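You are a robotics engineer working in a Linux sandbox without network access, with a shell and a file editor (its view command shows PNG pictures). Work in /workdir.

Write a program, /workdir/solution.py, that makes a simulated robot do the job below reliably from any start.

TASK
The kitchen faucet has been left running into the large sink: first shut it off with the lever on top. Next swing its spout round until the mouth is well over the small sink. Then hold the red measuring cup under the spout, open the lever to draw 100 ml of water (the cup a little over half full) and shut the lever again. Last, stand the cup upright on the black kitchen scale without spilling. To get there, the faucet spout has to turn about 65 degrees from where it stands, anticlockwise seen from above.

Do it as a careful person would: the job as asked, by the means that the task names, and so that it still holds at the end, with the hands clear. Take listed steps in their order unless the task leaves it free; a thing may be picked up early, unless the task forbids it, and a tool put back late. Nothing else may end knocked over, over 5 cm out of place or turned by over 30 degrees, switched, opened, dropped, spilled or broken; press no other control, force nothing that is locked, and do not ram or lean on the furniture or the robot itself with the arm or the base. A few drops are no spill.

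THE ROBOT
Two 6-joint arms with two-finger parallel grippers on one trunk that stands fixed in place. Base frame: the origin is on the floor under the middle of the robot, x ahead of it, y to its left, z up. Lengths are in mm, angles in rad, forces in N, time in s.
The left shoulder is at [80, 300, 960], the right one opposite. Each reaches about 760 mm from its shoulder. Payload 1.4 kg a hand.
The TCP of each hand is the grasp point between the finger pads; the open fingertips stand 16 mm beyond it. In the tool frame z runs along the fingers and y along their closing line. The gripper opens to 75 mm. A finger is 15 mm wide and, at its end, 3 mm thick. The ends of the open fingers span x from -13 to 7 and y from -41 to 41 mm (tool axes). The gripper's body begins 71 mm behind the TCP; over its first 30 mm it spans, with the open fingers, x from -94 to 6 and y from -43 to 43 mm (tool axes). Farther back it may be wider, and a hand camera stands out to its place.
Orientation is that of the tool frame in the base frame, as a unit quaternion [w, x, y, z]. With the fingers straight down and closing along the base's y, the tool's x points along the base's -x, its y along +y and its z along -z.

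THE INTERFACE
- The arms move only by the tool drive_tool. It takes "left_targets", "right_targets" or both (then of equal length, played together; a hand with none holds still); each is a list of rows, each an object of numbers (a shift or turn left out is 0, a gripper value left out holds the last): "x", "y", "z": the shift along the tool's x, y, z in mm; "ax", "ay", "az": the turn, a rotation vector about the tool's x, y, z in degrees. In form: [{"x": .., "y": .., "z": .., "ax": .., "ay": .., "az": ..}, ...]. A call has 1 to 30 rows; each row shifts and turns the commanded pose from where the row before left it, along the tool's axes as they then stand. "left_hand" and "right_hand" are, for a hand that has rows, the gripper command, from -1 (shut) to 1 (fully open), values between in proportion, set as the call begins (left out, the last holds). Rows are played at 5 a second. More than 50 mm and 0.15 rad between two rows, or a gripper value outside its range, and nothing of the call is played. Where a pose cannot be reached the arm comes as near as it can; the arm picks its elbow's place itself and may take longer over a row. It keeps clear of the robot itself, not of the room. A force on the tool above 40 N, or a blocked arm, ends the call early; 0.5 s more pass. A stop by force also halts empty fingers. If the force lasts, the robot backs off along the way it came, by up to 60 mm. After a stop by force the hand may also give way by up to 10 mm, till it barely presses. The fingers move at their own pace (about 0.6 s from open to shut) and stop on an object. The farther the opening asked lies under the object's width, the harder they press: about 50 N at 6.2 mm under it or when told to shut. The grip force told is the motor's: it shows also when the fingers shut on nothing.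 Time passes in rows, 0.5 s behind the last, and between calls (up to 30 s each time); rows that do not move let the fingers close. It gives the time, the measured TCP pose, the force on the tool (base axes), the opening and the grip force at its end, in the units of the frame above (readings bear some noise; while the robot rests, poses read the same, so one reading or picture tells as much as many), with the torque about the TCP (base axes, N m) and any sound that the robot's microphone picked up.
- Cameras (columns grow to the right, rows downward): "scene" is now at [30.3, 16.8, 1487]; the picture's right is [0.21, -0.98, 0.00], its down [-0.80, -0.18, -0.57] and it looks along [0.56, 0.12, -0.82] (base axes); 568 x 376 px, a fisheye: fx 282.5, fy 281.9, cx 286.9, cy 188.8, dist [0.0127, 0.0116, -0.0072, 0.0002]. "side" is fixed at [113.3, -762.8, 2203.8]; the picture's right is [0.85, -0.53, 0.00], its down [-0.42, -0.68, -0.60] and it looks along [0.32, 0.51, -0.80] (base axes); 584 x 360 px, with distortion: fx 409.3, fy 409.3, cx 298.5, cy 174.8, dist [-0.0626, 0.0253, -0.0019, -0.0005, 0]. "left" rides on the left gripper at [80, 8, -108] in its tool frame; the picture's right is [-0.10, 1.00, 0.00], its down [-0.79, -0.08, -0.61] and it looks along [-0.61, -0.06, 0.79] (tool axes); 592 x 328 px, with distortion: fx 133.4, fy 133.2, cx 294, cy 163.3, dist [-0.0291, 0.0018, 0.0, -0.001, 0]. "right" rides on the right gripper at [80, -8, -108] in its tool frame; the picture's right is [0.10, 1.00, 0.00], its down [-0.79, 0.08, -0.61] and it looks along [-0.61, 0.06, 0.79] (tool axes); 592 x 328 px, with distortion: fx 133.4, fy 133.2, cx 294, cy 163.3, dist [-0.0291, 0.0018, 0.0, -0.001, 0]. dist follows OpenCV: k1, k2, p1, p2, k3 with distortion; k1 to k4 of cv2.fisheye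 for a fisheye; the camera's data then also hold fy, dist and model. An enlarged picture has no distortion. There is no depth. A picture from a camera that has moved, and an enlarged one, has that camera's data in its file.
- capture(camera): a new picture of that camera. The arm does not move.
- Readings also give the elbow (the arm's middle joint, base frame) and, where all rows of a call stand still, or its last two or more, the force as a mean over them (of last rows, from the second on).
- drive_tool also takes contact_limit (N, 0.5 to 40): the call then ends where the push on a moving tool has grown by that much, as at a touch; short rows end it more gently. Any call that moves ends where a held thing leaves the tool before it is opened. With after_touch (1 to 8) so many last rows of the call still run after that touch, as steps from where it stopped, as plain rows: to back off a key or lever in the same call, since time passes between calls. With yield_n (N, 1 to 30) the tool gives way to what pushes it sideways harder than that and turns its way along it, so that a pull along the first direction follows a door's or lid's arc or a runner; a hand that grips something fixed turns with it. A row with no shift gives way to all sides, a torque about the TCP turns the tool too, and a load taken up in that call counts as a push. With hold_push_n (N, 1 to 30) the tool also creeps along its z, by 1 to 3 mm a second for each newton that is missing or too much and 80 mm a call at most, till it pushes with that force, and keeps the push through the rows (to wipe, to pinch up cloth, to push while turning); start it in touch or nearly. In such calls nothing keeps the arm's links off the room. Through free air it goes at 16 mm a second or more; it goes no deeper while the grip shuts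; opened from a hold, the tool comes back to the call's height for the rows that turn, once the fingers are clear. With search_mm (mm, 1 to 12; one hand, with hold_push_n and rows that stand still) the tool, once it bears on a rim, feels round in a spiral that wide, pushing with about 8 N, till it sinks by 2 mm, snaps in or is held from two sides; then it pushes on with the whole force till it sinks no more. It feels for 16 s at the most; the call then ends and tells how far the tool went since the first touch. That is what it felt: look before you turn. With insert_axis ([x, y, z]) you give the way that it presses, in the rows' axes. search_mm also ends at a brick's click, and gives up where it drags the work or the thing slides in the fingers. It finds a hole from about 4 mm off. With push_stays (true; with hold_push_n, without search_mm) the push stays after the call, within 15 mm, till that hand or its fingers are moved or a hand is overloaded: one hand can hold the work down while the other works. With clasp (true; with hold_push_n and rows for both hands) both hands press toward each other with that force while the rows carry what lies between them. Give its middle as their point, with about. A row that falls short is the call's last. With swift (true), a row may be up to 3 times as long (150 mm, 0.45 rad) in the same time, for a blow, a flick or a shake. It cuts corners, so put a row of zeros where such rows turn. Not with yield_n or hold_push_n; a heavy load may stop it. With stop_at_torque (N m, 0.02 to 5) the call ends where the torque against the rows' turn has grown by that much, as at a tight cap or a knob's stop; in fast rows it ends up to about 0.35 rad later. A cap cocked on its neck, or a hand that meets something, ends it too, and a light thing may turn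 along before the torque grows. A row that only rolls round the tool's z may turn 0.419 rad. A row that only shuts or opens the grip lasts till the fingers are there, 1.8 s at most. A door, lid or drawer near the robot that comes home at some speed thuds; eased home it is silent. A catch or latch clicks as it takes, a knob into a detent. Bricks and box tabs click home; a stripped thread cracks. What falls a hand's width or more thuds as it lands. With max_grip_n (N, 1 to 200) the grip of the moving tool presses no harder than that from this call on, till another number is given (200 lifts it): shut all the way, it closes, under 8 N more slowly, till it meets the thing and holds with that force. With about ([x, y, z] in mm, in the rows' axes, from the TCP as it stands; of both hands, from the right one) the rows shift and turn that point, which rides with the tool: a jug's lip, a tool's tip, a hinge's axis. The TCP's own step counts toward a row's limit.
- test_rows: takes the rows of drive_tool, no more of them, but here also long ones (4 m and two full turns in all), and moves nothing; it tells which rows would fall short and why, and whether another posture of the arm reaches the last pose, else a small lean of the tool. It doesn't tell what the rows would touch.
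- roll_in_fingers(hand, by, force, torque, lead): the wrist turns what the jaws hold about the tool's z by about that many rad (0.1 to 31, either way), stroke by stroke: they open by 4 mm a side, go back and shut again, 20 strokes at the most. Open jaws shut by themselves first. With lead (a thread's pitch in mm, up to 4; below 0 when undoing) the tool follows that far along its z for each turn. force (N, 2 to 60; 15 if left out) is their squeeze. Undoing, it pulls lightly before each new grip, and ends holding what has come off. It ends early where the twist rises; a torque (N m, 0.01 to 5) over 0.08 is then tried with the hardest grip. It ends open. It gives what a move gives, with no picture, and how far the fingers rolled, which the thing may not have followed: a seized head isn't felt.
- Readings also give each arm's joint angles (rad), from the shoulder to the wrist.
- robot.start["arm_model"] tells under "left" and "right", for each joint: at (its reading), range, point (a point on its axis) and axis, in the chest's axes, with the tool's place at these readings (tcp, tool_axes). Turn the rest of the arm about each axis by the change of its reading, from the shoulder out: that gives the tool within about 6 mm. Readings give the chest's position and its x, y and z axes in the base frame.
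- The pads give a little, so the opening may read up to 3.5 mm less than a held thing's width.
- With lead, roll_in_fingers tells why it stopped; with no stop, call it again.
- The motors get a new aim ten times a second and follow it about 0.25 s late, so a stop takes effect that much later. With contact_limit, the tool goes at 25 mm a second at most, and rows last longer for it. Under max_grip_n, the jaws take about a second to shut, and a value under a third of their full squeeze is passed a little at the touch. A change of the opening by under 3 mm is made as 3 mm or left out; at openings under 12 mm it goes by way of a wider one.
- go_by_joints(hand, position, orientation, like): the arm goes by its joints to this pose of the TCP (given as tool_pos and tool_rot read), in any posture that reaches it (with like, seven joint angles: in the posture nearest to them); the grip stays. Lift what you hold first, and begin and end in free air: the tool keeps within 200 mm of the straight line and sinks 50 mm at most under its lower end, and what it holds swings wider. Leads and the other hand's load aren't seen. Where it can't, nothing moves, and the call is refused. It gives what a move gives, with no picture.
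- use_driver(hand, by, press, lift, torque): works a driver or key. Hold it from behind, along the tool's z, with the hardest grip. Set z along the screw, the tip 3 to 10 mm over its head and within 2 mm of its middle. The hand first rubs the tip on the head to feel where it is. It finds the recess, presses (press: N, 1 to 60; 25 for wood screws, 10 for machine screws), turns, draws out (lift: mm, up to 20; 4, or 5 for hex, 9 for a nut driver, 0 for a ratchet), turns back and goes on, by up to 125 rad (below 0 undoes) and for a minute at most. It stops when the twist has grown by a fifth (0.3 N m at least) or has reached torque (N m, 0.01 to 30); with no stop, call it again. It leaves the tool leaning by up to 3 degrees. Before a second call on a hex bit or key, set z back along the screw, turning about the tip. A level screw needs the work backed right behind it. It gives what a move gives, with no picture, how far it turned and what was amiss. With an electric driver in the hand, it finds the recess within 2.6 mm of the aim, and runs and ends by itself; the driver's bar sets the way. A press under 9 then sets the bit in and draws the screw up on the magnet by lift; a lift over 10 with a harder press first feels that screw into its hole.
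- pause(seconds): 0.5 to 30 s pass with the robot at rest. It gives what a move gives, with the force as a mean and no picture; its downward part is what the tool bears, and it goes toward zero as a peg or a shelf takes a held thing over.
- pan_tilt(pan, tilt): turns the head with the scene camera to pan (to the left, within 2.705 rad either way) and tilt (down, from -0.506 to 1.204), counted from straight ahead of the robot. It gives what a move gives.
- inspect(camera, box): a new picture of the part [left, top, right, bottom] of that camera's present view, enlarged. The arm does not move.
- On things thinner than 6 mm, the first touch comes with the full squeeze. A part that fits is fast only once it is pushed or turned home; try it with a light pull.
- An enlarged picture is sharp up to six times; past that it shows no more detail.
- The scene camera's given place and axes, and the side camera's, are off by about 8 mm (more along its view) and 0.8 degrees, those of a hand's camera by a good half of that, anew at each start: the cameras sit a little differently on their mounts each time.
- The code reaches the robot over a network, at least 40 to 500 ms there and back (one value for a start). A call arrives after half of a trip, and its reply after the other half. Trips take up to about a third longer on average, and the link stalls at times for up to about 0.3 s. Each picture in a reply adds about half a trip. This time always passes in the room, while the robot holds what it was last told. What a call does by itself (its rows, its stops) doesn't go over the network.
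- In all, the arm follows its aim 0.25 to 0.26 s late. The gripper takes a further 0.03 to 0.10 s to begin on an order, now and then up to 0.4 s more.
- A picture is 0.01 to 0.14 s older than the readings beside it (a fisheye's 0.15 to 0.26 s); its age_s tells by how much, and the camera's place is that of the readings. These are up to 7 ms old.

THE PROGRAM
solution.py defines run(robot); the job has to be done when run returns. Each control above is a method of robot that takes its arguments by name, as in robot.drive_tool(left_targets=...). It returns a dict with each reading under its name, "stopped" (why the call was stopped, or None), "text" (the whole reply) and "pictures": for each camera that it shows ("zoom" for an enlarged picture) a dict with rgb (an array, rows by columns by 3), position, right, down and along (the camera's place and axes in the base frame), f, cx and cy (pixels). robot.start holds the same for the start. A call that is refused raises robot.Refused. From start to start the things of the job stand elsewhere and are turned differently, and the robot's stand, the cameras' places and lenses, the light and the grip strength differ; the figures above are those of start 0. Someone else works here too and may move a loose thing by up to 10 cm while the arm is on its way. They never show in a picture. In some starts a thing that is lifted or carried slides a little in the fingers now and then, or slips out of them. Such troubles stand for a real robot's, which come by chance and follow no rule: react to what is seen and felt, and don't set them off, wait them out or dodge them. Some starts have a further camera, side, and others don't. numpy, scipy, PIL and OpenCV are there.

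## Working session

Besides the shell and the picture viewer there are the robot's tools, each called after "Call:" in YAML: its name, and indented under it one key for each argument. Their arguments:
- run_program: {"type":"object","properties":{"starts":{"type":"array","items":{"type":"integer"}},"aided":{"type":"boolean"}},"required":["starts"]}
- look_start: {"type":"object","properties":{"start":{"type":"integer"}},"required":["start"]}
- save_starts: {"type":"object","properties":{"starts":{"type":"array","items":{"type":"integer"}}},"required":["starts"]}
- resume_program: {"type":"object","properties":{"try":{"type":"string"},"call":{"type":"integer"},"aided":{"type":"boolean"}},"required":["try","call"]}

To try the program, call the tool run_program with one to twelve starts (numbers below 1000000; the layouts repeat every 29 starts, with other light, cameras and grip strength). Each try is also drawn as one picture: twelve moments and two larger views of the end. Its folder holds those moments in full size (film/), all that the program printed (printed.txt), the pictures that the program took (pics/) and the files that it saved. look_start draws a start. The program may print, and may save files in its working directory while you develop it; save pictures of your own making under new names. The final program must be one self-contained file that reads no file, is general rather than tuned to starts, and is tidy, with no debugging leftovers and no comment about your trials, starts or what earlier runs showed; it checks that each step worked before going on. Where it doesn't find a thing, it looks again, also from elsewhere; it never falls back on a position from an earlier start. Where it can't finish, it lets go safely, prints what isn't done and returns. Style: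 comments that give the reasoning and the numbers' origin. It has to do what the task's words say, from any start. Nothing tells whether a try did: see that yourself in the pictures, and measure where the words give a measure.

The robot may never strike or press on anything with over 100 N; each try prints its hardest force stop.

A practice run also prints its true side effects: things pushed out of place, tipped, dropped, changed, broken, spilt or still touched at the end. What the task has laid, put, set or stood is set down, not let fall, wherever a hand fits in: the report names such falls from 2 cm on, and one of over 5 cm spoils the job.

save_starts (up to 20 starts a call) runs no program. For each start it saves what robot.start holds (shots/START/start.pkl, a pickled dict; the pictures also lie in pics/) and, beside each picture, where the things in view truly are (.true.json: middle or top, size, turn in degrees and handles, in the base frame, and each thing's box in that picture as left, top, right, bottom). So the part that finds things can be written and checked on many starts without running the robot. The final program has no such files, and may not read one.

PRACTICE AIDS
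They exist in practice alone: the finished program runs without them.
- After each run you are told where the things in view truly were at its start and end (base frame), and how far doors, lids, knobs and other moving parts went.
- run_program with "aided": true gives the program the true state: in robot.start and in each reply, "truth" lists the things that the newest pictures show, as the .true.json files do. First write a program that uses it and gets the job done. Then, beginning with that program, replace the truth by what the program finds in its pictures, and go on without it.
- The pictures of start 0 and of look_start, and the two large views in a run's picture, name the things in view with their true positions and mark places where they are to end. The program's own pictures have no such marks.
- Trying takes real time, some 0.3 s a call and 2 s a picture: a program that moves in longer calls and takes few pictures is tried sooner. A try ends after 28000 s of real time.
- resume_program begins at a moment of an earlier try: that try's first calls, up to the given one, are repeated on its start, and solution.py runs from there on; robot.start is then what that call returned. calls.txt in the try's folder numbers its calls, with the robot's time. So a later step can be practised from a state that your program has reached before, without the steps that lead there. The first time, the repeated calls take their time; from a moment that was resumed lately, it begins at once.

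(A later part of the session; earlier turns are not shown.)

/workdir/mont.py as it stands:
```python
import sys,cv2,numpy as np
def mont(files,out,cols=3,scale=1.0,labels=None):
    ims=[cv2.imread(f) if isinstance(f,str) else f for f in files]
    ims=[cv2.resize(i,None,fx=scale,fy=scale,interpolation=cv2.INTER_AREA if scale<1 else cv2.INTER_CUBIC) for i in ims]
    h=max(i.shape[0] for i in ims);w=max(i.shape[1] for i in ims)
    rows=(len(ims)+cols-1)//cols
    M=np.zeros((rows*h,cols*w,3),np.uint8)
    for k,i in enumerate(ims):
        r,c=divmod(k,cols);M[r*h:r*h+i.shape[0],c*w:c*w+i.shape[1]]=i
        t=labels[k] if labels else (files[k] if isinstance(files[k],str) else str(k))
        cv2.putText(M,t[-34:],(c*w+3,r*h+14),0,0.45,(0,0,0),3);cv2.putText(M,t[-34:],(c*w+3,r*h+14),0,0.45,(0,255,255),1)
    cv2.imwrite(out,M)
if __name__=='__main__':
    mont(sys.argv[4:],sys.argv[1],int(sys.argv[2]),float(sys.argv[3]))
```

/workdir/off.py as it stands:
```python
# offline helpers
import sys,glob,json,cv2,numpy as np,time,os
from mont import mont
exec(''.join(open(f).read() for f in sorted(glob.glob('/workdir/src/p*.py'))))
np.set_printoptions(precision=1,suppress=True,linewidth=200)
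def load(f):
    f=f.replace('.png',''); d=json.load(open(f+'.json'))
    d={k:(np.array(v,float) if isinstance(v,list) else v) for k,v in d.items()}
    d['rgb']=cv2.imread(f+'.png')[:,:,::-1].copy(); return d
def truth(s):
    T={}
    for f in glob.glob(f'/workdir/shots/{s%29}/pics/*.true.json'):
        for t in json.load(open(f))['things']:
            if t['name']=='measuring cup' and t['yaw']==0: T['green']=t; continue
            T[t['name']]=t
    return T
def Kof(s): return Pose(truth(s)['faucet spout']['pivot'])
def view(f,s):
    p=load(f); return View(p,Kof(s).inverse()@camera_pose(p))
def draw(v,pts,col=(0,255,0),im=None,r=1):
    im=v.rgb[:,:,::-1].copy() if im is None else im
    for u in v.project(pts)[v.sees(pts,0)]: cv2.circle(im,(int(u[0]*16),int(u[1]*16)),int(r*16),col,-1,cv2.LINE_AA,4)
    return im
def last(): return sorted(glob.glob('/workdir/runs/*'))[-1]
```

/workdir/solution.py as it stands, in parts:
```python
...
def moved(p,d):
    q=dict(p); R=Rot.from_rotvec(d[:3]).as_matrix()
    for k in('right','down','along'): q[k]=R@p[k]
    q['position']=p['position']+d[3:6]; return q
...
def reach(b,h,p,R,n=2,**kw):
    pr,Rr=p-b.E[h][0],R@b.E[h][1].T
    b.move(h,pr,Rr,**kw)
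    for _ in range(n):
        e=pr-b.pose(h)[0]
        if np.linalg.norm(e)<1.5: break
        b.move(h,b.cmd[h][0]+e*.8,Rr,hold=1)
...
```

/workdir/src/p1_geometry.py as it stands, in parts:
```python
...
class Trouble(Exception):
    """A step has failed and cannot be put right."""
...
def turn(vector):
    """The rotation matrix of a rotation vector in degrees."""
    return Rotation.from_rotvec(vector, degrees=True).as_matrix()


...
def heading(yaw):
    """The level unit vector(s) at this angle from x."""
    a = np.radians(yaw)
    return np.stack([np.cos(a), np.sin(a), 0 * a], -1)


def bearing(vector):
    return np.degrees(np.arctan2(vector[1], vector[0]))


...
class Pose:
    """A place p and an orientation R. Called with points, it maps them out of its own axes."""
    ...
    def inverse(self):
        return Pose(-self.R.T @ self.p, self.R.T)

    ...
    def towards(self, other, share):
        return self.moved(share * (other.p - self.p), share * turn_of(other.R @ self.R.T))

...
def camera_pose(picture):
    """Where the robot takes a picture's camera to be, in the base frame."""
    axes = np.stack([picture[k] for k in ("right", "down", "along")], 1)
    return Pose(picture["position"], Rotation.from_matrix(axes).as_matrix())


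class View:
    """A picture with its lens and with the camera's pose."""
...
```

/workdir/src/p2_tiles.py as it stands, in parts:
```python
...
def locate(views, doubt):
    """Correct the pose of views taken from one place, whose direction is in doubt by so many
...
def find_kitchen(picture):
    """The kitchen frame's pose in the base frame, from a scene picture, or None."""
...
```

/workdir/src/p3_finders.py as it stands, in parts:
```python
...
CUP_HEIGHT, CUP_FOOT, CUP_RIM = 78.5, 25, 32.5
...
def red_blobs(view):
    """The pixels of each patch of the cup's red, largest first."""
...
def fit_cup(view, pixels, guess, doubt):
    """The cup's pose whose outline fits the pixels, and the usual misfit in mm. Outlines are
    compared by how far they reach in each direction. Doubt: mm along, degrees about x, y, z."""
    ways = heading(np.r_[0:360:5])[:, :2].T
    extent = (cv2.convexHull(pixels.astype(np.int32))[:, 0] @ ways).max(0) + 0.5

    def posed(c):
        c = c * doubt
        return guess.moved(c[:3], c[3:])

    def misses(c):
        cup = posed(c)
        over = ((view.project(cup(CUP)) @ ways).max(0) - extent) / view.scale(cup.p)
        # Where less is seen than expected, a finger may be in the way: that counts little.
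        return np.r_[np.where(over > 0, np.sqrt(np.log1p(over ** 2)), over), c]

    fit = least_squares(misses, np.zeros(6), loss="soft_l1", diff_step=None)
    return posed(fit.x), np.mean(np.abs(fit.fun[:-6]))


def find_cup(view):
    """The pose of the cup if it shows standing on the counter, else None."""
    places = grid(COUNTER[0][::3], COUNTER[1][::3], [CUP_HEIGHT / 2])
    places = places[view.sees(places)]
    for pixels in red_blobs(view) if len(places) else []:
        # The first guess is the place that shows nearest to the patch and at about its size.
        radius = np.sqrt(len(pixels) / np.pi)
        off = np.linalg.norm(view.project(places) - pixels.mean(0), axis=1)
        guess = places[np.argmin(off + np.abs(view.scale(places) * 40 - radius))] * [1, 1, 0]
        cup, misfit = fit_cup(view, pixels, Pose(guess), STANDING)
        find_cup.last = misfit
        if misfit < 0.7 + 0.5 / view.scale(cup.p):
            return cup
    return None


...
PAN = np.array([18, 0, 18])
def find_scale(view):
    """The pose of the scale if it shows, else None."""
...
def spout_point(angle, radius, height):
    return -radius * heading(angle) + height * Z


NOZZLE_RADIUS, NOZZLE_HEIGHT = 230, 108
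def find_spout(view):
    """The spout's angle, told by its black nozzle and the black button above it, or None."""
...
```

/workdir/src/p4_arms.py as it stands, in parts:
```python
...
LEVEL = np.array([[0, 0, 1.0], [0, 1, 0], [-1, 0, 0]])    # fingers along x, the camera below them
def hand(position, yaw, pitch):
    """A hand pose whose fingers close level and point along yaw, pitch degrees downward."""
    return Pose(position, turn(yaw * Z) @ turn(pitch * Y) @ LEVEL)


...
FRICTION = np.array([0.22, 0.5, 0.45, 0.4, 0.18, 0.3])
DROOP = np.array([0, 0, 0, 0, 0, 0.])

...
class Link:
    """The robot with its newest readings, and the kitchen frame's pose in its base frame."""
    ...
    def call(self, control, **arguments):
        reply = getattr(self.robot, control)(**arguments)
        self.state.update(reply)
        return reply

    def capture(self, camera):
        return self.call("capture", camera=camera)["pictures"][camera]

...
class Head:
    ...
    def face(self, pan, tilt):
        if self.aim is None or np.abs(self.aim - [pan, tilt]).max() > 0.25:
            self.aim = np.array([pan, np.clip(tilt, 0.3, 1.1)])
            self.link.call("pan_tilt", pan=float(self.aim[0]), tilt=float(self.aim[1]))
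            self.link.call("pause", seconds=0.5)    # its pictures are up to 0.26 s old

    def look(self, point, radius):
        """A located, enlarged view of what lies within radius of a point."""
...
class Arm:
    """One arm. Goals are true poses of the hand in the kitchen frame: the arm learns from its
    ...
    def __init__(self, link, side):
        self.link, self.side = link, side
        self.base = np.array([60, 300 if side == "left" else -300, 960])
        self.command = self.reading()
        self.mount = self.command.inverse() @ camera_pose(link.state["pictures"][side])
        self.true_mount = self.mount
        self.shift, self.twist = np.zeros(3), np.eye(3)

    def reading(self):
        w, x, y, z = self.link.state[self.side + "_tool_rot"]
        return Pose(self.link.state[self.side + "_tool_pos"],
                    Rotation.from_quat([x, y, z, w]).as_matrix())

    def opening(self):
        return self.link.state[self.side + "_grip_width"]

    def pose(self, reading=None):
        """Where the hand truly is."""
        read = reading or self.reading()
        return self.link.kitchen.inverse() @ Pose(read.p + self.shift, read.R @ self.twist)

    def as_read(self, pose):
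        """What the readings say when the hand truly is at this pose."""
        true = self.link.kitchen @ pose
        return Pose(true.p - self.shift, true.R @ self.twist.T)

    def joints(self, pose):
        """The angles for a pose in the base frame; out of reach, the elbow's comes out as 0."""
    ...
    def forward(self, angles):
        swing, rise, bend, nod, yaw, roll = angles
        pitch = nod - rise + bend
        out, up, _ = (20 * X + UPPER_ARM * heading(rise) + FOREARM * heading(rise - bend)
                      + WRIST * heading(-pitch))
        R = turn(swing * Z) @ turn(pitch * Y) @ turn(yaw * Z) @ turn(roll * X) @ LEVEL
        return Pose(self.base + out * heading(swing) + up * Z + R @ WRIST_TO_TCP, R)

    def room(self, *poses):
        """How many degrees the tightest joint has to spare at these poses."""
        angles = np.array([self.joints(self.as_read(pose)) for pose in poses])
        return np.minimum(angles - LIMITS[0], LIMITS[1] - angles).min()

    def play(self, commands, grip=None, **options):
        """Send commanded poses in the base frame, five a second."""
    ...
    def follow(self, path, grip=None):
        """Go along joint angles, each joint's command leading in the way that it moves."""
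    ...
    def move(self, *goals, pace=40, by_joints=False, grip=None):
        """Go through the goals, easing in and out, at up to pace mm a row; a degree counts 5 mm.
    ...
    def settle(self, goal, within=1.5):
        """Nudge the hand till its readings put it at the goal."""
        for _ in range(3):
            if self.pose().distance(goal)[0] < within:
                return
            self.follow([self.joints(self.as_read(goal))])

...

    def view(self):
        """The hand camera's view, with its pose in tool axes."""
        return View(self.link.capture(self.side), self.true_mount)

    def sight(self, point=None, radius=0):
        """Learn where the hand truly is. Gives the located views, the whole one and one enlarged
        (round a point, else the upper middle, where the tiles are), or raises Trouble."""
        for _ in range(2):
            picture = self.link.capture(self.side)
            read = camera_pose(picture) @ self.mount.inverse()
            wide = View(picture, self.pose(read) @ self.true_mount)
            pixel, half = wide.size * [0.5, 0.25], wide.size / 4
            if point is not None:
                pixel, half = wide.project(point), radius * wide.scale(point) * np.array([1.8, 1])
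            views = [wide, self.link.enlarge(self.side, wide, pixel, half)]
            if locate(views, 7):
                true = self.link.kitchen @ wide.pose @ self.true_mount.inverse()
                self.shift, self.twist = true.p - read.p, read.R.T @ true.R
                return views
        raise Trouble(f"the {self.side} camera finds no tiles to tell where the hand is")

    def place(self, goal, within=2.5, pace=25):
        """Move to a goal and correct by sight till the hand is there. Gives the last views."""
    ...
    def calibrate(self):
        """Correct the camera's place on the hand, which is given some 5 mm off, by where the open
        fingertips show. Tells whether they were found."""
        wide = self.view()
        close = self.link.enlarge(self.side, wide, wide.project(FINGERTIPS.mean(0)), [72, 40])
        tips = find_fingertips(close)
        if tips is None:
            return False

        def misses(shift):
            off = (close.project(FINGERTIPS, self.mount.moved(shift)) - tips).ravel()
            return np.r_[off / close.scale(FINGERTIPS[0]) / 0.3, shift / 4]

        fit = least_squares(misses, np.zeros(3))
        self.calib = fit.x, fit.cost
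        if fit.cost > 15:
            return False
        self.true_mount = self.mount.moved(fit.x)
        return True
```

```bash
cd /workdir && python3 - <<'EOF'
s=open('src/p4_arms.py').read()
s=s.replace('''        self.true_mount = self.mount
''','')
s=s.replace('''    def pose(self, reading=None):
        """Where the hand truly is."""
        read = reading or self.reading()
''','''    def pose(self):
        """Where the hand truly is."""
        read = self.reading()
''')
s=s.replace('''    def view(self):
        """The hand camera's view, with its pose in tool axes."""
        return View(self.link.capture(self.side), self.true_mount)
''','''    def view(self):
        """The hand camera's view, with its pose in tool axes."""
        return View(self.link.capture(self.side), self.mount)
''')
s=s.replace('''            picture = self.link.capture(self.side)
            read = camera_pose(picture) @ self.mount.inverse()
            wide = View(picture, self.pose(read) @ self.true_mount)
''','''            wide = View(self.link.capture(self.side), self.pose() @ self.mount)
''')
s=s.replace('''                true = self.link.kitchen @ wide.pose @ self.true_mount.inverse()
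''','''                read, true = self.reading(), self.link.kitchen @ wide.pose @ self.mount.inverse()
''')
s=s.replace("self.true_mount = self.mount.moved(fit.x)","self.mount = self.mount.moved(fit.x)")
s=s.replace("DROOP = np.array([0, 0, 0, 0, 0, 0.])","DROOP = np.array([0, 0, -0.3, 0, 0, 0.])")
open('src/p4_arms.py','w').write(s)
s=open('src/p3_finders.py').read()
s=s.replace("if misfit < 0.7 + 0.5 / view.scale(cup.p):","if misfit < 0.7 + 0.3 / view.scale(cup.p):").replace(', diff_step=None','')
s+='''# The lever is a rod that turns about y; at 0 it is shut. Its tip and its slope when shut:
LEVER_PIVOT, LEVER_TIP, LEVER_SLOPE = np.array([10, 0, 140]), np.array([-94.5, 0, 55]), 17.5


def lever_point(angle, from_tip):
    """The point on the rod's axis that lies so far from its tip."""
    return LEVER_PIVOT + turn(angle * Y) @ (LEVER_TIP + from_tip * turn(LEVER_SLOPE * Y) @ X)


def find_lever(view):
    return None


def find_level(view, cup):
    return None


'''
open('src/p3_finders.py','w').write(s)
EOF
cat > src/p5_job.py <<'EOF'
# ------------------------------------------------------------------------------------ the job

class Tap:
    """The left hand's work on the faucet's lever."""

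    # The left hand waits above the faucet, clear of the spout. It goes down to the lever in the
    # lever's own plane, because its camera hangs as low as the spout.
    LOOKOUT, ABOVE = hand([-200, 110, 290], -30, 10), hand([-170, 0, 290], 0, 0)
    HALF_OPEN = 0.3    # 49 mm between the fingers

    def __init__(self, arm):
        self.arm = arm
        self.held = None         # while the lever is held: its angle and the hand's pose at the grip
        self.near = False        # whether the hand is down at the lever
        self.opener = None

    def inspect(self):
        """The lever's angle, seen from the side."""
        for aside in (0, 25, -25):
            self.arm.move(self.LOOKOUT.moved(aside * Y), by_joints=True)
            self.arm.sight()
            angle = find_lever(self.arm.sight(lever_point(10, 25), 55)[1])
            if angle is not None:
                return angle
        raise Trouble("the lever isn't found")

    def take(self, angle):
        """Pinch the rod from its sides, 10 mm from the tip."""
        # The fingers point a little upward, which keeps the wrist low and in reach.
        goal = hand(lever_point(angle, 10), 0, -12 + 0.4 * angle)
        self.arm.move(self.ABOVE, by_joints=True, grip=self.HALF_OPEN)
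        self.arm.sight()
        self.near = True
        self.arm.place(goal.moved(-45 * X), within=5)
        self.arm.place(goal, within=2)
        self.arm.grip(-1)
        if not 8 < self.arm.opening() < 22:    # the rod is 11 to 16 mm thick
            raise Trouble("the fingers missed the lever")
        self.arm.sight()
        self.held = angle, self.arm.pose()

    def angle(self):
        """The held lever's angle, from how far the hand has gone round its pivot."""
        then, now = ((pose.p - LEVER_PIVOT)[[2, 0]] for pose in (self.held[1], self.arm.pose()))
        return self.held[0] + bearing(now) - bearing(then)

    def hand_at(self, angle):
        change, grip = angle - self.held[0], self.held[1]
        return Pose(LEVER_PIVOT + turn(change * Y) @ (grip.p - LEVER_PIVOT),
                    turn(0.4 * change * Y) @ grip.R)

    def turn_to(self, target, margin):
        """Turn the held lever till it is within margin of the target angle, or past it."""
        start = self.angle()
        way = np.sign(target - start)
        steps = np.linspace(start, target, int(abs(target - start) / 3) + 2)[1:]
        self.arm.follow([self.arm.joints(self.arm.as_read(self.hand_at(a))) for a in steps])
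        for _ in range(10):
            self.arm.sight()
            short = way * (target - self.angle())
            if short < margin:
                return True
            # A stiff lever holds the soft arm back. The extra push is upright: that way the arm
            # gives, while along x it is nearly stretched and would press hard.
            self.arm.play([self.arm.command.moved(way * np.clip(2 * short, 2, 8) * Z)])
        return False

    def shut(self):
        self.turn_to(-1, 0.5)

    def release(self):
        if self.held:
            self.arm.move(self.arm.pose())
        self.arm.grip(self.HALF_OPEN)
        self.held = None
        self.arm.move(self.arm.pose().moved(-50 * X), self.ABOVE, pace=30)
        self.near = False

    def shut_off(self):
        for _ in range(4):
            if self.held:
                self.shut()
            if self.near:
                self.release()
            angle = self.inspect()
            if angle < 1.2:
                return
            self.take(angle)
        raise Trouble("the lever doesn't stay shut")

    def prepare(self):
        """Learn, below the 4 degrees at which water starts, what commands open and shut the lever."""
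        self.take(self.inspect())
        if not self.turn_to(3, 0.7):
            raise Trouble("the lever doesn't open")
        further = self.arm.as_read(self.hand_at(7.5)) @ self.arm.reading().inverse()
        self.opener = further @ self.arm.command
        self.shut()
        self.closer = self.arm.command

    def draw(self, rows):
        """Open and shut the lever within one call, so that the network can't stretch the time."""
        half = self.closer.towards(self.opener, 0.5)
        self.arm.play([half] + [self.opener] * rows + [half, self.closer])


class Lost(Trouble):
    """The cup is no longer in the hand."""


class Job:
    # The right hand takes the cup from the side, 56 mm above its foot. Pointing 26 degrees down
    # lifts its camera 17 mm clear of the counter.
    GRIP_HEIGHT, GRIP_PITCH = 56, 26
    CARRY_HEIGHT = 100    # of the cup's foot: above the other things on the counter

    def __init__(self, robot):
        self.link = Link(robot)
        self.head, self.left, self.right = Head(self.link), Arm(self.link, "left"), Arm(self.link, "right")
        self.tap = Tap(self.left)
        self.held = None     # while the cup is held: its pose in tool axes
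        self.spout = None

    def waiting_pose(self, arm, yaw=0):
        """High up and to the side, where the arm hides nothing from the head."""
        side = np.sign(arm.base[1])
        return self.link.kitchen.inverse() @ hand([330, side * 470, 1180], side * 25 + yaw, 25)

    def get_ready(self):
        for arm in (self.left, self.right):
            # Hanging fingers are lifted above the counter before they swing forward.
            start = arm.pose()
            if start.p[2] < COUNTER_HEIGHT + 70:
                arm.move(start.moved((COUNTER_HEIGHT + 80 - start.p[2]) * Z))
            arm.move(self.waiting_pose(arm), by_joints=True, grip=1)
        for pan in (0, 0.45, -0.45, 0.9, -0.9):
            self.head.face(pan, 0.75)
            kitchen = find_kitchen(self.link.capture("scene"))
            if kitchen:
                break
        else:
            raise Trouble("the sink isn't found")
        self.link.kitchen = kitchen
        for arm in (self.left, self.right):
            for yaw in (0, 25, 45, -20):
                arm.move(self.waiting_pose(arm, yaw), by_joints=True)
                if arm.calibrate():
                    break

    # -- the spout

    def see_spout(self):
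        for radius in (330, 450):
            angle = find_spout(self.head.look(np.array([-150, -50, 130]), radius))
            if angle is not None:
                return angle
            self.left.move(self.waiting_pose(self.left), by_joints=True)
        raise Trouble("the spout isn't found")

    def swing_spout(self):
        target = bearing(-SMALL_BASIN) + 1.5
        for _ in range(4):
            self.spout = self.see_spout()
            if abs(target - self.spout) < 5:
                return
            self.push_spout(self.spout, target)
        raise Trouble("the spout doesn't stay over the small sink")

    def push_spout(self, start, target):
        """Push the spout's tube round with the side of the shut fingers."""
        arm, way = self.left, np.sign(target - start)

        def beside(angle, height=150):
            return hand(spout_point(angle, 195, height), -10 if way > 0 else 35, 25)

        # The tube's radius and the fingers keep the TCP 12 degrees behind the spout.
        first, last = start - 21 * way, target - 12 * way
        arm.move(beside(first, 250), by_joints=True, grip=-1)
        arm.sight()
        arm.place(beside(first), within=5)
        arm.move(*[beside(a) for a in np.linspace(first, last - 6 * way, 8)[1:]], pace=18)
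        arm.sight()
        arm.move(beside(last), pace=10)
        arm.settle(beside(last), 4)
        arm.move(beside(last - 10 * way), beside(last - 14 * way, 250), pace=30)
        arm.move(Tap.LOOKOUT, by_joints=True)

    # -- the cup

    def see_counter(self):
        """The cup's and the scale's poses, each None if not in sight, and the view of the counter."""
        view = self.head.look(np.array([-200, -650, 0]), 480)
        return find_cup(view), find_scale(view), view

    def approach(self, foot, yaw):
        """The hand's poses on the way to a cup at foot, from afar to the grip."""
        return [hand(foot + (self.GRIP_HEIGHT + up) * Z - back * heading(yaw), yaw, self.GRIP_PITCH)
                for back, up in ((115, 80), (70, 8), (0, 0))]

    def choose_yaw(self, foot):
        return bearing(self.link.kitchen(foot) - self.right.base)

    def pick_cup(self):
        arm = self.right
        cup, scale, view = self.see_counter()
        yaw = self.choose_yaw(cup.p)
        arm.move(self.approach(cup.p, yaw)[0], by_joints=True, grip=1)
        for stage in (1, 2, 2):
            cup = find_cup(arm.sight()[0])
            goal = self.approach(cup.p, yaw)[stage]
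            arm.move(goal, pace=20)
            arm.settle(goal, 2)
        arm.grip(-1, max_grip_n=20)
        self.held = arm.pose().inverse() @ cup
        self.check_cup()
        arm.move(self.carrying(cup.p + 45 * Z, yaw),
                 self.carrying(cup.p + self.CARRY_HEIGHT * Z - 55 * heading(yaw), yaw), pace=25)
        self.check_cup()

    def check_cup(self):
        """Measure how the cup sits in the hand."""
        wide = self.right.view()
        blobs = red_blobs(wide)
        if not blobs or self.right.opening() < 45:
            raise Lost("the cup has slipped out of the hand")
        self.held, misfit = fit_cup(wide, blobs[0], self.held, (10, 10, 10, 8, 8, 8))

    def carrying(self, foot, yaw):
        """The hand's pose that holds the cup upright with its foot at a point."""
        R = hand(foot, yaw, self.GRIP_PITCH).R
        R = Rotation.align_vectors([Z], [R @ self.held.R[:, 2]])[0].as_matrix() @ R
        return Pose(foot - R @ self.held.p, R)

    def under_spout(self):
        """The poses on the way under the spout: above the sink, before the spout, and under it."""
        nozzle = spout_point(self.spout, NOZZLE_RADIUS, 0)
        yaw = bearing(self.link.kitchen(nozzle) - self.right.base)
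        for pitch, short in ((14, 0), (12, 3), (10, 6), (8, 10), (6, 14)):
            R = hand(nozzle, yaw, pitch).R
            under = Pose(nozzle + 25 * Z - short * heading(yaw) - R @ self.held(CUP_HEIGHT * Z), R)
            if self.right.room(under) > 8:
                break
        return (self.carrying(nozzle - 130 * heading(yaw) + 70 * Z, yaw),
                under.moved(25 * Z - 60 * heading(yaw)), under)

    def measure(self):
        """Hold the cup where the head sees into it past the fingers; gives the water in ml."""
        foot = self.link.kitchen.inverse()([310, -100, 975])
        self.right.move(self.carrying(foot, 100), pace=35)
        self.check_cup()
        cup = self.right.pose() @ self.held
        view = self.head.look(cup(40 * Z), 65)
        cup, misfit = fit_cup(view, np.concatenate(red_blobs(view)), cup, (20, 20, 20, 5, 5, 5))
        return find_level(view, cup)

    def fill(self):
        arm = self.right
        self.tap.prepare()
        for rows in (10, 10, 10):
            above, before, under = self.under_spout()
            arm.move(above, pace=35)
            arm.sight()
            above, before, under = self.under_spout()
            arm.move(before, under, pace=25)
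            arm.settle(under, 4)
            self.check_cup()
            self.tap.draw(rows)
            self.link.call("pause", seconds=1)
            arm.move(before, above, pace=25)
            self.measure()
        self.tap.shut_off()

    def put_on_scale(self):
        arm = self.right
        arm.move(self.under_spout()[0], pace=35)
        _, scale, view = self.see_counter()
        pan = scale(PAN)
        yaw = self.choose_yaw(pan)
        arm.move(self.carrying(pan * [1, 1, 0] + self.CARRY_HEIGHT * Z - 110 * heading(yaw), yaw), pace=35)
        self.check_cup()
        scale = find_scale(arm.sight()[0]) or scale
        pan = scale(PAN)
        arm.move(self.carrying(pan + 50 * Z, yaw), pace=25)
        arm.place(self.carrying(pan + 12 * Z, yaw), within=3)
        self.check_cup()
        arm.move(self.carrying(pan - 3 * Z, yaw), pace=6)
        arm.sight()
        arm.grip(1)
        self.held = None
        far, near, _ = self.approach(pan, yaw)
        arm.move(near, far, pace=20)
        arm.move(self.waiting_pose(arm), by_joints=True)
        self.head.look(pan + [-30, 0, 20], 130)


def run(robot):
    job = Job(robot)
    job.get_ready()
    job.tap.shut_off()
    job.swing_spout()
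    job.pick_cup()
    job.fill()
    job.put_on_scale()
EOF
cat > devwrap.py <<'EOF'


# ======================= development logging (not part of the final program) =======================
np.set_printoptions(precision=1,suppress=True,linewidth=220)
import pickle as _pk
_T={}; _L=[None]; _N=[0]; _SAVE=[]
def _t(): return '%5.1f'%_L[0].state['clock']
def _ypr(R):
    y,p,r=Rotation.from_matrix(R@LEVEL.T).as_euler('ZYX',degrees=True); return np.array([y,p,r])
def _wrap(cls,name,after):
    f=getattr(cls,name) if cls else globals()[name]
    def g(*a,**k):
        r=f(*a,**k); x=after(r,*a,**k); return r if x is None else x
    if cls: setattr(cls,name,g)
    else: globals()[name]=g; g.__dict__=f.__dict__
def _note(r,link,control=None,**k):
    _L[0]=link; _N[0]+=1
    for t in r.get('truth',[]) or []:
        if not(t['name']=='measuring cup' and t.get('yaw')==0): _T[t['name']]=t
    if r.get('stopped') or any('out of reach' in x for x in r): print(_t(),'!!',r.get('stopped'),[x for x in r if 'out of' in x])
    if 'sound' in r: print(_t(),'sound',r['sound'])
_wrap(Link,'call',_note)
def _P(): return np.array(_T['faucet spout']['pivot']) if 'faucet spout' in _T else np.zeros(3)
def _tr(n,k='now'): return _T[n].get(k) if n in _T else None
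def _cupt(): return (np.array(_T['measuring cup']['centre'])-_P(),_T['measuring cup'].get('tilt')) if 'measuring cup' in _T else None
def _sight(r,arm,*a):
    p=arm.pose()
    if VERB>1: print(_t(),' sight',arm.side,p.p,_ypr(p.R),'shift',arm.shift,'hits %d %.2f'%locate.last[:2],'F',arm.link.state[arm.side+'_force'])
_wrap(Arm,'sight',_sight)
def _mv(r,arm,*g,**k):
    if VERB>2: print(_t(),' move',arm.side,g[-1].p,'err',arm.pose().p-g[-1].p,'lag',np.round(arm.joints(arm.command)-arm.joints(arm.reading()),2).tolist(),'room %.0f'%arm.room(g[-1]))
_wrap(Arm,'move',_mv)
_wrap(Arm,'settle',lambda r,arm,g,*a:print(_t(),' settle',arm.side,g.p,'err',arm.pose().p-g.p) if VERB>2 else None)
_wrap(Arm,'calibrate',lambda r,arm:print(_t(),'calib',arm.side,r,getattr(arm,'calib',None)))
_wrap(Arm,'grip',lambda r,arm,v,**k:print(_t(),' grip',arm.side,v,arm.opening()) if VERB else None)
def _keep(tag,view,*extra): _SAVE.append((tag,view.rgb,view.pose.p,view.pose.R,view.f,view.centre,view.model,view.dist,extra)); _pk.dump(_SAVE,open('views.pkl','wb'))
def _lever(r,view):
    print(_t(),'lever seen',r,'true',_tr('faucet lever')); _keep('lever',view,_tr('faucet lever'))
    if r is None and AIDS: return _tr('faucet lever')
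_wrap(None,'find_lever',_lever)
def _level(r,view,cup):
    print(_t(),'level',r,'cup',cup.p,'axis',cup.R[:,2]*57.3,'true',_cupt()); _keep('level',view,cup.p,cup.R)
_wrap(None,'find_level',_level)
_wrap(None,'find_spout',lambda r,v:print(_t(),'spout seen',r,'true',_tr('faucet spout'),'%.2f'%find_spout.last[0]))
_wrap(None,'find_cup',lambda r,v:print(_t(),'cup seen',r and r.p,'%.2f'%getattr(find_cup,'last',-1),'true',_cupt()) if VERB else None)
def _sc(r,v):
    _keep('scale',v)
    if VERB: print(_t(),'scale seen',r and (r.p,round(bearing(r.R[:,0]))),'%.2f'%find_scale.last,'true',_tr('kitchen scale','centre') and _tr('kitchen scale','centre')-_P())
_wrap(None,'find_scale',_sc)
def _chk(r,job):
    c=job.right.pose()@job.held; n=hand([0,0,0],0,26).R
    if VERB: print(_t(),' held foot',n@job.held.p,'axis',(n@job.held.R[:,2]*57.3)[:2],'w',job.right.opening(),'centre',c(39*Z),'true',_cupt())
_wrap(Job,'check_cup',_chk)
_wrap(Tap,'angle',lambda r,tap:print(_t(),' lever by hand %.1f'%r,'true',_tr('faucet lever'),'F',tap.arm.link.state['left_force'],'cmd-read',tap.arm.command.p-tap.arm.reading().p) if VERB else None)
_run=run
def run(robot):
    try: _run(robot)
    except Exception:
        import traceback; traceback.print_exc(file=__import__('sys').stdout)
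    print('calls',_N[0],_t())
EOF
cat > build.sh <<'EOF'
#!/bin/bash
# ./build.sh            -> plain solution.py ;  ./build.sh VERB AIDS [extra.py] -> with dev logging
cd /workdir; cat src/p*.py > solution.py
if [ -n "$1" ]; then cat devwrap.py >> solution.py; echo "VERB=$1; AIDS=${2:-0}" >> solution.py; [ -n "$3" ] && cat $3 >> solution.py; fi
python3 -c "import solution"
EOF
chmod +x build.sh; ./build.sh 3 1
```

```text
(no output)
```

Call:
run_program:
  starts: [3]
  aided: true

```text
start 3: the program ran to its end; ended at 244 s after 294 calls; force stops 0; side effects: none; picture: runs/013_start3/film.png
truly, at the start (base frame, mm): faucet lever middle [789.0, 250.0, 1071.0], turned to 20.0 degrees (shut 0.0, open 32.0); faucet spout middle [693.0, 291.0, 1029.0], turned to -22.0 degrees (shut -22.0, open 62.0); measuring cup middle [502.0, -221.0, 949.0], turned -180.0 degrees; kitchen scale pan top [645.0, -380.0, 928.0], turned -90.0 degrees; kitchen scale tare button middle [541.0, -435.0, 929.0], slid to -0.0 (shut 0.0, open 2.0); kitchen scale middle [627.0, -380.0, 919.0], turned -90.0 degrees; lime peel middle [435.0, -817.0, 923.0], turned 15.0 degrees
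truly, at the end (base frame, mm): faucet lever middle [782.0, 250.0, 1064.0], turned to 0.0 degrees (shut 0.0, open 32.0); faucet spout middle [714.0, 176.0, 1029.0], turned to 42.3 degrees (shut -22.0, open 62.0); measuring cup middle [637.0, -388.0, 967.0], turned 169.0 degrees; kitchen scale pan top [645.0, -380.0, 928.0], turned -90.0 degrees; kitchen scale tare button middle [541.0, -435.0, 929.0], slid to -0.0 (shut 0.0, open 2.0); kitchen scale middle [627.0, -380.0, 919.0], turned -90.0 degrees; sponge middle [785.0, 610.0, 925.0]
truly, parts that move: faucet lever turns from 0 (shut) to 32 (open) degrees: 20 at the start, 0 to 20 on the way, 0 at the end; faucet spout turns from -22 (shut) to 62 (open) degrees: -22 at the start, -22 to 42.3 on the way, 42.3 at the end; kitchen scale tare button slides from 0 (shut) to 2 (open) mm: -0 at the start, -0 to -0 on the way, -0 at the end; blind vane seventeen turns from 0 (shut) to 70 (open) degrees: 0 at the start, 0 to 0 on the way, 0 at the end; blind vane eighteen turns from 0 (shut) to 70 (open) degrees: 0 at the start, 0 to 0 on the way, 0 at the end; blind vane sixteen turns from 0 (shut) to 70 (open) degrees: 0 at the start, 0 to 0 on the way, 0 at the end; sponge drawer slides from 0 (shut) to 390 (open) mm: 0 at the start, 0 to 0 on the way, 0 at the end; disposal switch turns from 0 (shut) to 36 (open) degrees: -0 at the start, -0 to -0 on the way, -0 at the end
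move left [-200.  110.  290.] err [-0.6  3.2 -0.3] lag [-0.18, -0.74, -1.44, 1.18, 0.07, 0.15] room 37
210.8  sight left [-199.5  115.8  291.9] [-29.8   9.4  -0.2] shift [ -9.4 -10.6  -2.2] hits 348 0.90 F [-7.6, -3.6, -6.2]
210.8  sight left [-200.2  115.7  291.5] [-29.8   9.4  -0.2] shift [-10.1 -10.7  -2.6] hits 217 0.90 F [-7.6, -3.6, -6.2]
210.8 lever seen None true 0.0
214.9  move right [-273.  -232.6  126.2] err [ -7.3  -4.5 -17.9] lag [0.19, -0.47, -1.89, -1.93, -0.25, 0.65] room 76
217.4 cup seen None 1.92 true (array([-282., -238.,   91.]), 1)
217.4 scale seen (array([-167., -630.,    0.]), 0) 0.76 true [-168. -630.    9.]
221.5  move right [-257.4 -613.8  156.2] err [ -4.   -0.2 -13.2] lag [-0.11, 0.1, -0.71, -1.97, 0.09, 0.29] room 62
221.5  held foot [ -2.   -0.1 -55.3] axis [3.1 1.5] w 62.9 centre [-260.6 -612.9  126.7] true (array([-268., -611.,  131.]), 3)
221.5  sight right [-267.2 -610.5  146.2] [-8.1 23.3  2.2] shift [-21.7  -4.3  -6.4] hits 439 0.94 F [-1.5, 0.8, -2.2]
221.5 scale seen (array([-167., -630.,    0.]), 0) 0.72 true [-168. -630.    9.]
224.4  move right [-150.2 -631.1  123.3] err [ -5.3   0.  -14.8] lag [-0.16, -0.11, -1.37, -1.3, -0.02, -0.2] room 64
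225.5  move right [-150.2 -631.1   85.3] err [ -4.6  -0.2 -12.4] lag [0.06, 0.01, 0.12, -2.41, 0.04, 0.17] room 71
228.1  settle right [-150.2 -631.1   85.3] err [ -4.1   2.  -10.3]
228.1  sight right [-153.8 -628.9   58.6] [-8.3 24.4  2.8] shift [-21.3  -4.  -22.8] hits 176 0.73 F [3.1, -1.2, -0.9]
231.5  settle right [-150.2 -631.1   85.3] err [ -2.6   0.4 -13.4]
231.5  sight right [-153.3 -630.7   74.6] [-8.4 25.6  1.3] shift [-21.7  -4.  -20.2] hits 166 0.79 F [7.5, -1.8, -0.7]
234.8  settle right [-150.2 -631.1   85.3] err [-5.   0.7 -6.8]
234.8  sight right [-154.9 -630.4   74. ] [-8.2 24.7  2. ] shift [-21.5  -3.9 -24.7] hits 164 0.71 F [6.8, -2.0, -1.1]
234.8  held foot [ -1.4   0.1 -55.3] axis [1.6 0.2] w 62.9 centre [-154.7 -629.6   57.7] true (array([-157., -632.,   76.]), 0)
236.9  move right [-149.2 -630.4   70.4] err [-1.6  0.2 -8.5] lag [0.24, -0.16, -1.55, -2.01, -0.2, -0.53] room 67
236.9  sight right [-150.8 -630.9   62.6] [-9.1 24.9  0.2] shift [-21.5  -4.7 -23.9] hits 165 0.71 F [-9.7, 0.5, -3.5]
239.2  grip right 1 74.8
241.7  move right [-262.5 -611.7  154. ] err [0.6 0.7 1.2] lag [0.12, 0.44, -0.76, 0.64, -0.18, 0.37] room 72
243.8  move right [-444.6 -712.4  270. ] err [-0.7  0.5  3.9] lag [-0.41, 0.32, -0.29, 0.34, 0.55, -0.31] room 41
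calls 294 243.8
```

```bash
cd /workdir && grep -v "^ *[0-9.]*  sight" runs/013_start3/printed.txt | sed 's/  */ /g; s/array//g' | cut -c1-170 | head -120
```

```text
 2.6 move left [ 330. 470. 1180.] err [0.2 0.3 2.3] lag [0.37, 0.66, 0.69, -0.61, -0.46, 0.1] room 45
 5.3 move right [ 330. -470. 1180.] err [-1.8 0.6 3.3] lag [-0.12, 0.28, 0.67, -0.87, 0.19, 0.39] room 45
 10.2 move left [-456.9 227.6 270. ] err [-0.6 0.1 1.4] lag [0.3, 0.5, 0.71, -0.53, -0.61, -0.14] room 45
 10.2 calib left True (([-1.6, 3.7, -1.7]), np.float64(1.535758109277238))
 11.8 move right [-444.6 -712.4 270. ] err [ 0.7 -0.2 -1.6] lag [0.1, -0.54, 0.17, -0.43, 0.13, 0.42] room 45
 11.8 calib right True (([-1.2, -1.1, -3.7]), np.float64(0.5116994100028147))
 14.8 move left [-200. 110. 290.] err [-0.8 2.1 3.8] lag [-0.49, -0.54, -0.17, -0.67, -0.1, 0.27] room 38
 14.8 lever seen None true 20.0
 17.9 move left [-170. 0. 290.] err [ 0.7 -1. -2.2] lag [-0.25, 0.68, 0.16, -0.55, 0.65, -0.5] room 65
 20.1 move left [-97.1 0. 217.9] err [-0. 1. 5.] lag [0.08, -0.66, -0.29, -0.56, -0.09, -0.1] room 60
 21.9 settle left [-97.1 0. 217.9] err [0.3 1.4 0.5]
 23.7 move left [-52.1 0. 217.9] err [-0.3 2.3 4.1] lag [0.01, -0.69, -0.63, 0.59, -0.08, -0.29] room 45
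 24.6 settle left [-52.1 0. 217.9] err [ 0. 0.1 -0.3]
 27.1 grip left -1 16.3
 27.1 lever by hand 20.0 true 20.0 F [-2.2, 0.6, 1.3] cmd-read [ 2. -1.5 -9.6]
 30.1 lever by hand 2.6 true 2.6 F [11.0, -0.7, 1.9] cmd-read [-2.5 -0.4 -7.8]
 31.5 lever by hand 1.2 true 1.2 F [8.5, -1.4, 1.6] cmd-read [ -0.9 -0.3 -13. ]
 32.9 lever by hand 0.9 true 0.9 F [7.9, -0.3, 3.1] cmd-read [ -0.7 -0.1 -16.6]
 34.3 lever by hand 0.1 true 0.0 F [6.5, -0.8, 1.7] cmd-read [ -0. -0.4 -19. ]
 35.7 lever by hand 0.0 true -0.0 F [5.9, 0.1, 3.3] cmd-read [ -0. -0.4 -20.8]
 37.2 lever by hand 0.0 true -0.0 F [8.0, -0.9, 4.2] cmd-read [ 0.1 -0.2 -22.9]
 38.6 lever by hand 0.0 true -0.0 F [8.4, -0.3, 4.6] cmd-read [ 0.1 -0.1 -24.9]
 40.0 lever by hand 0.0 true -0.0 F [9.0, -0.9, 4.6] cmd-read [ 0.2 -0.1 -26.9]
 41.4 lever by hand 0.0 true -0.0 F [9.7, -0.7, 5.0] cmd-read [ -0. -0.3 -28.9]
 42.8 lever by hand 0.0 true -0.0 F [10.9, -0.8, 5.9] cmd-read [ 0.1 -0.5 -31. ]
 45.3 move left [-74. 0.6 190.2] err [ 0. 0. -0.1] lag [-0.16, -1.12, 1.87, 1.13, 0.48, 0.14] room 35
 47.0 grip left 0.3 48.3
 49.1 move left [-170. 0. 290.] err [ 0.8 0.8 -3.3] lag [-0.31, 0.55, -1.55, 1.38, 0.53, -0.17] room 65
 51.2 move left [-200. 110. 290.] err [-0.3 2. 1.5] lag [0.17, -0.63, -0.49, 0.01, -0.84, -0.03] room 37
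 51.2 lever seen None true 0.0
 54.9 spout seen -21.5 true -22.0 1.14
 57.7 move left [-143.8 131.7 250. ] err [ -0.9 -2.1 -43.1] lag [-0.07, -0.52, -0.38, 0.51, 0.24, -0.12] room -6
 59.8 move left [-143.8 131.7 150. ] err [ 2.2 1.4 -3.1] lag [0.17, 1.23, 0.79, -0.57, -0.36, -0.19] room 49
 60.6 settle left [-143.8 131.7 150. ] err [-0.4 0.3 0.8]
 64.7 move left [-176.7 -82.5 150. ] err [1.7 5.6 4. ] lag [-0.59, -0.62, -0.4, 0.39, -0.51, -0.56] room 62
 66.8 move left [-167.1 -100.5 150. ] err [0.9 1.2 4.1] lag [-0.47, -0.45, 0.02, -0.06, -0.77, -0.35] room 56
 68.5 settle left [-167.1 -100.5 150. ] err [ 1.5 -0.5 2.5]
 70.4 move left [-186.4 -57.1 250. ] err [-0.1 -0.2 0. ] lag [0.27, -0.88, -1.59, 1.18, -0.34, 0.43] room 35
 72.2 move left [-200. 110. 290.] err [ 0.5 -0.2 -1.8] lag [0.37, 0.62, 0.31, -0.94, -0.64, 0.05] room 37
 72.2 spout seen 43.5 true 42.3 1.34
 76.0 cup seen [-293.1 -470.2 0. ] 0.32 true (([-293., -471., 39.]), 0)
 76.0 scale seen (([-171., -630., 0.]), 0) 0.90 true [-168. -630. 9.]
 79.1 move right [-406.6 -489. 136. ] err [ 0.7 -0.6 4.2] lag [0.45, 0.29, 0.53, -0.38, -0.36, 0.21] room 37
 79.1 cup seen [-291.2 -470.4 0. ] 0.59 true (([-293., -471., 39.]), 0)
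 81.6 move right [-360.3 -481.8 64. ] err [ 0.9 -0.5 0.1] lag [-0.22, -0.29, 0.36, -0.45, 0.39, 0.32] room 32
 81.6 settle right [-360.3 -481.8 64. ] err [ 0.9 -0.5 0.1]
 81.6 cup seen [-289.2 -469.8 0. ] 0.47 true (([-293., -471., 39.]), 0)
 84.0 move right [-289.2 -469.8 56. ] err [-0. -0.5 2.1] lag [-0.04, -0.77, -0.65, -0.6, 0.1, 0.26] room 45
 84.8 settle right [-289.2 -469.8 56. ] err [ 0.2 0.9 -0.1]
 84.8 cup seen [-291. -469.5 0. ] 0.41 true (([-293., -471., 39.]), 0)
 86.5 move right [-291. -469.5 56. ] err [ 1.7 -0.2 2.5] lag [0.2, 0.5, 0.38, -0.2, -0.15, -0.06] room 44
 87.4 settle right [-291. -469.5 56. ] err [-0.2 1.4 0.5]
 89.7 grip right -1 62.6
 89.7 held foot [ -0.4 -0.4 -55.3] axis [2.1 1.1] w 62.6 centre [-290.7 -468. 39.1] true (([-293., -470., 39.]), 0)
 91.8 move right [-346.8 -479.4 155.3] err [-0.3 0.3 0.2] lag [-0.36, 0.59, -0.38, -0.2, 0.38, 0.17] room 49
 91.8 held foot [ -3.5 0.5 -55.9] axis [5.4 1.2] w 62.6 centre [-346.7 -477.4 138.4] true (([-349., -480., 139.]), 2)
 93.1 move left [-200. 110. 290.] err [1. 0. 0.5] lag [0.41, 0.63, 0.26, -0.25, -0.75, -0.03] room 37
 93.1 lever seen None true 0.0
 96.7 move left [-170. 0. 290.] err [ 3.3 -2. -0.8] lag [-0.06, 1.35, 1.29, -0.97, 0.2, -0.37] room 65
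 98.9 move left [-120. 0. 192.] err [-0.4 2. 5.4] lag [0.05, -0.84, 0.47, -0.58, -0.22, 0.26] room 41
 99.8 settle left [-120. 0. 192.] err [-0.6 -0.9 -1.2]
103.0 settle left [-120. 0. 192.] err [-0.2 -0.6 2.3]
104.4 settle left [-120. 0. 192.] err [1.1 1.4 1.7]
106.4 move left [-75. 0. 192.] err [-0.2 0.5 2.7] lag [0.29, -0.64, -0.58, 0.32, -0.61, -0.36] room 42
108.2 settle left [-75. 0. 192.] err [ 0.5 -0.7 -0.2]
110.7 grip left -1 16.3
110.7 lever by hand 0.0 true -0.0 F [3.1, -0.7, 1.1] cmd-read [-2.3 -2.1 0.2]
112.3 lever by hand 2.2 true 2.2 F [-7.9, -0.2, -3.2] cmd-read [ 0.1 -1.4 10.4]
113.7 lever by hand 2.5 true 2.6 F [-5.2, 0.5, -2.7] cmd-read [ 0. -1.4 11.3]
113.7 lever by hand 2.5 true 2.6 F [-5.2, 0.5, -2.7] cmd-read [ 0. -1.4 11.3]
115.3 lever by hand 0.7 true 0.7 F [5.9, -0.2, 1.4] cmd-read [-0.3 -1.3 -7. ]
116.7 lever by hand 0.2 true 0.3 F [-0.1, -0.3, 2.9] cmd-read [ 0.1 -0.7 -9.2]
118.1 lever by hand 0.1 true 0.0 F [3.5, -0.7, 2.3] cmd-read [ 0.6 -0.6 -11.6]
119.5 lever by hand -0.0 true -0.0 F [2.1, 0.1, 2.7] cmd-read [ 0.5 -0.9 -13.4]
120.9 lever by hand -0.1 true -0.0 F [4.4, -0.8, 3.2] cmd-read [ 0.6 -0.4 -15.4]
122.3 lever by hand -0.0 true -0.0 F [1.4, -0.1, 3.3] cmd-read [ 0.3 -0.8 -16.8]
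123.8 lever by hand -0.0 true -0.0 F [4.2, -0.6, 3.1] cmd-read [ 0.5 -1.3 -18.8]
125.3 lever by hand -0.0 true -0.0 F [2.9, -0.1, 3.2] cmd-read [ 0.4 -1.3 -20.7]
126.7 lever by hand -0.1 true -0.0 F [2.7, -0.9, 3.7] cmd-read [ 0.4 -1.3 -22.5]
128.1 lever by hand -0.1 true -0.0 F [2.7, -0.5, 5.0] cmd-read [ 0.4 -1.3 -24.5]
131.9 move right [-274.6 -234.2 126. ] err [ 0.5 -1.6 -0.1] lag [0.36, -0.6, -0.89, -0.25, 0.16, -0.01] room 76
135.0 move right [-165. -159.7 2.4] err [-1.6 1.7 3.5] lag [0.14, -0.94, -0.72, -0.08, -0.08, 0.05] room 53
136.8 settle right [-165. -159.7 2.4] err [-0.6 1.4 -2.3]
136.8 held foot [ 0.4 -0. -55.3] axis [ 2.9 -0. ] w 62.2 centre [-160.8 -155.1 -15.3] true (([-163., -157., -20.]), 12)
144.5 move right [-274.6 -234.2 126. ] err [ -0.1 -2.4 -11.1] lag [-0.04, 1.17, -1.03, -0.29, 0.16, 0.6] room 75
147.4 move right [-468.9 -345.9 120.2] err [-0.3 -2.9 -4.7] lag [-0.09, -0.21, -0.85, -0.29, 1.32, 0.59] room 15
147.4 held foot [ -6.3 -0.3 -56. ] axis [6. 1.5] w 62.6 centre [-469.8 -350.6 98.1] true (([-470., -347., 97.]), 3)
150.2 level None cup [-473.5 -347.8 57. ] axis [ 4.7 1.3 57.1] true (([-470., -347., 97.]), 3)
153.7 move right [-273. -232.6 126.4] err [-3. -3.2 -8. ] lag [0.44, -0.62, -1.48, -0.49, -0.62, 0.51] room 75
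156.7 move right [-163.5 -158.3 3.1] err [-3. -0. -5.4] lag [0.2, -0.57, -1.32, -0.0, -0.28, 0.15] room 52
157.6 settle right [-163.5 -158.3 3.1] err [1. 0.2 0.8]
157.6 held foot [ 0.5 -0.1 -55.3] axis [ 2.3 -0.1] w 62.6 centre [-158. -155.3 -11.6] true (([-161., -154., -15.]), 12)
165.3 move right [-273. -232.6 126.4] err [ -1.4 -2.5 -15.8] lag [0.05, 1.34, -1.28, -0.59, -0.2, 0.5] room 75
168.1 move right [-469.1 -345.3 120.3] err [ 0.5 -3.9 -5.1] lag [-0.0, -0.1, -0.64, -0.41, 1.66, 0.3] room 15
168.1 held foot [ -5.2 0.2 -56. ] axis [4.9 1.1] w 62.6 centre [-469.3 -351. 97.9] true (([-469., -347., 97.]), 3)
168.1 level None cup [-471.5 -349.3 54.6] axis [ 5.9 2.5 56.9] true (([-469., -347., 97.]), 3)
172.0 move right [-273. -232.6 126.3] err [ -3.8 -3.7 -12.6] lag [0.45, -0.3, -1.32, -1.31, -0.7, 0.65] room 76
175.0 move right [-163.3 -157.9 3. ] err [ -5.5 -0.6 -10.4] lag [0.08, -0.62, -1.63, -0.8, 0.02, -0.32] room 52
177.6 settle right [-163.3 -157.9 3. ] err [-2.3 -0. -6. ]
177.6 held foot [ 0.6 -0.1 -55.3] axis [ 2. -0.1] w 62.6 centre [-161.5 -155.3 -18.6] true (([-165., -156., -23.]), 10)
185.3 move right [-273. -232.6 126.3] err [ -3.7 -3.4 -21.5] lag [-0.22, 1.53, -1.19, -1.89, 0.36, 0.63] room 76
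188.2 move right [-469.1 -345.1 120.2] err [ 0.6 -3.7 -5.5] lag [-0.11, -0.04, -0.53, -0.36, 1.93, 0.01] room 15
188.2 held foot [ -5.1 0.1 -56. ] axis [4.7 1.2] w 62.9 centre [-469.3 -350.8 97.6] true (([-469., -347., 97.]), 4)
188.2 level None cup [-472.7 -349.9 56.2] axis [ 5.2 3.2 57. ] true (([-469., -347., 97.]), 4)
188.2 lever by hand 0.8 true 1.1 F [2.3, -1.1, 3.1] cmd-read [ -0.1 -1.4 -28. ]
190.0 lever by hand 1.4 true 1.5 F [-4.1, -0.4, -3.3] cmd-read [-2.2 -0.5 5.4]
191.4 lever by hand 1.4 true 1.5 F [1.0, -0.8, -1.0] cmd-read [-2.3 -0.8 0.7]
192.8 lever by hand 1.4 true 1.5 F [2.8, -0.3, 1.2] cmd-read [-2.4 -1.2 -3.9]
194.2 lever by hand 1.1 true 1.2 F [6.3, -0.7, 2.3] cmd-read [-1.9 -0.8 -8.3]
195.6 lever by hand 0.4 true 0.5 F [5.2, -0.6, 2.5] cmd-read [ -1.1 -1. -11.3]
197.0 lever by hand 0.0 true 0.1 F [7.1, -0.3, 2.6] cmd-read [ -1. -1.1 -13.5]
198.4 lever by hand -0.1 true -0.0 F [7.1, -1.3, 3.0] cmd-read [ -0.8 -1.1 -15.3]
199.8 lever by hand -0.1 true -0.0 F [8.3, -0.9, 4.9] cmd-read [ -0.8 -1.1 -17.3]
201.2 lever by hand -0.1 true -0.0 F [9.6, -0.5, 4.2] cmd-read [ -0.8 -1.2 -19.3]
202.6 lever by hand -0.1 true -0.0 F [10.3, -1.0, 4.8] cmd-read [ -0.6 -1.1 -21.3]
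205.1 move left [-74.5 0.6 190.5] err [0. 0. 0.1] lag [0.02, -0.65, 1.65, 0.49, -0.35, -0.47] room 35
206.8 grip left 0.3 48.3
208.9 move left [-170. 0. 290.] err [ 1.7 -0.2 -0.8] lag [-0.23, 0.91, -0.26, 0.15, 0.27, -0.38] room 65
210.8 move left [-200. 110. 290.] err [-0.6 3.2 -0.3] lag [-0.18, -0.74, -1.44, 1.18, 0.07, 0.15] room 37
210.8 lever seen None true 0.0
```

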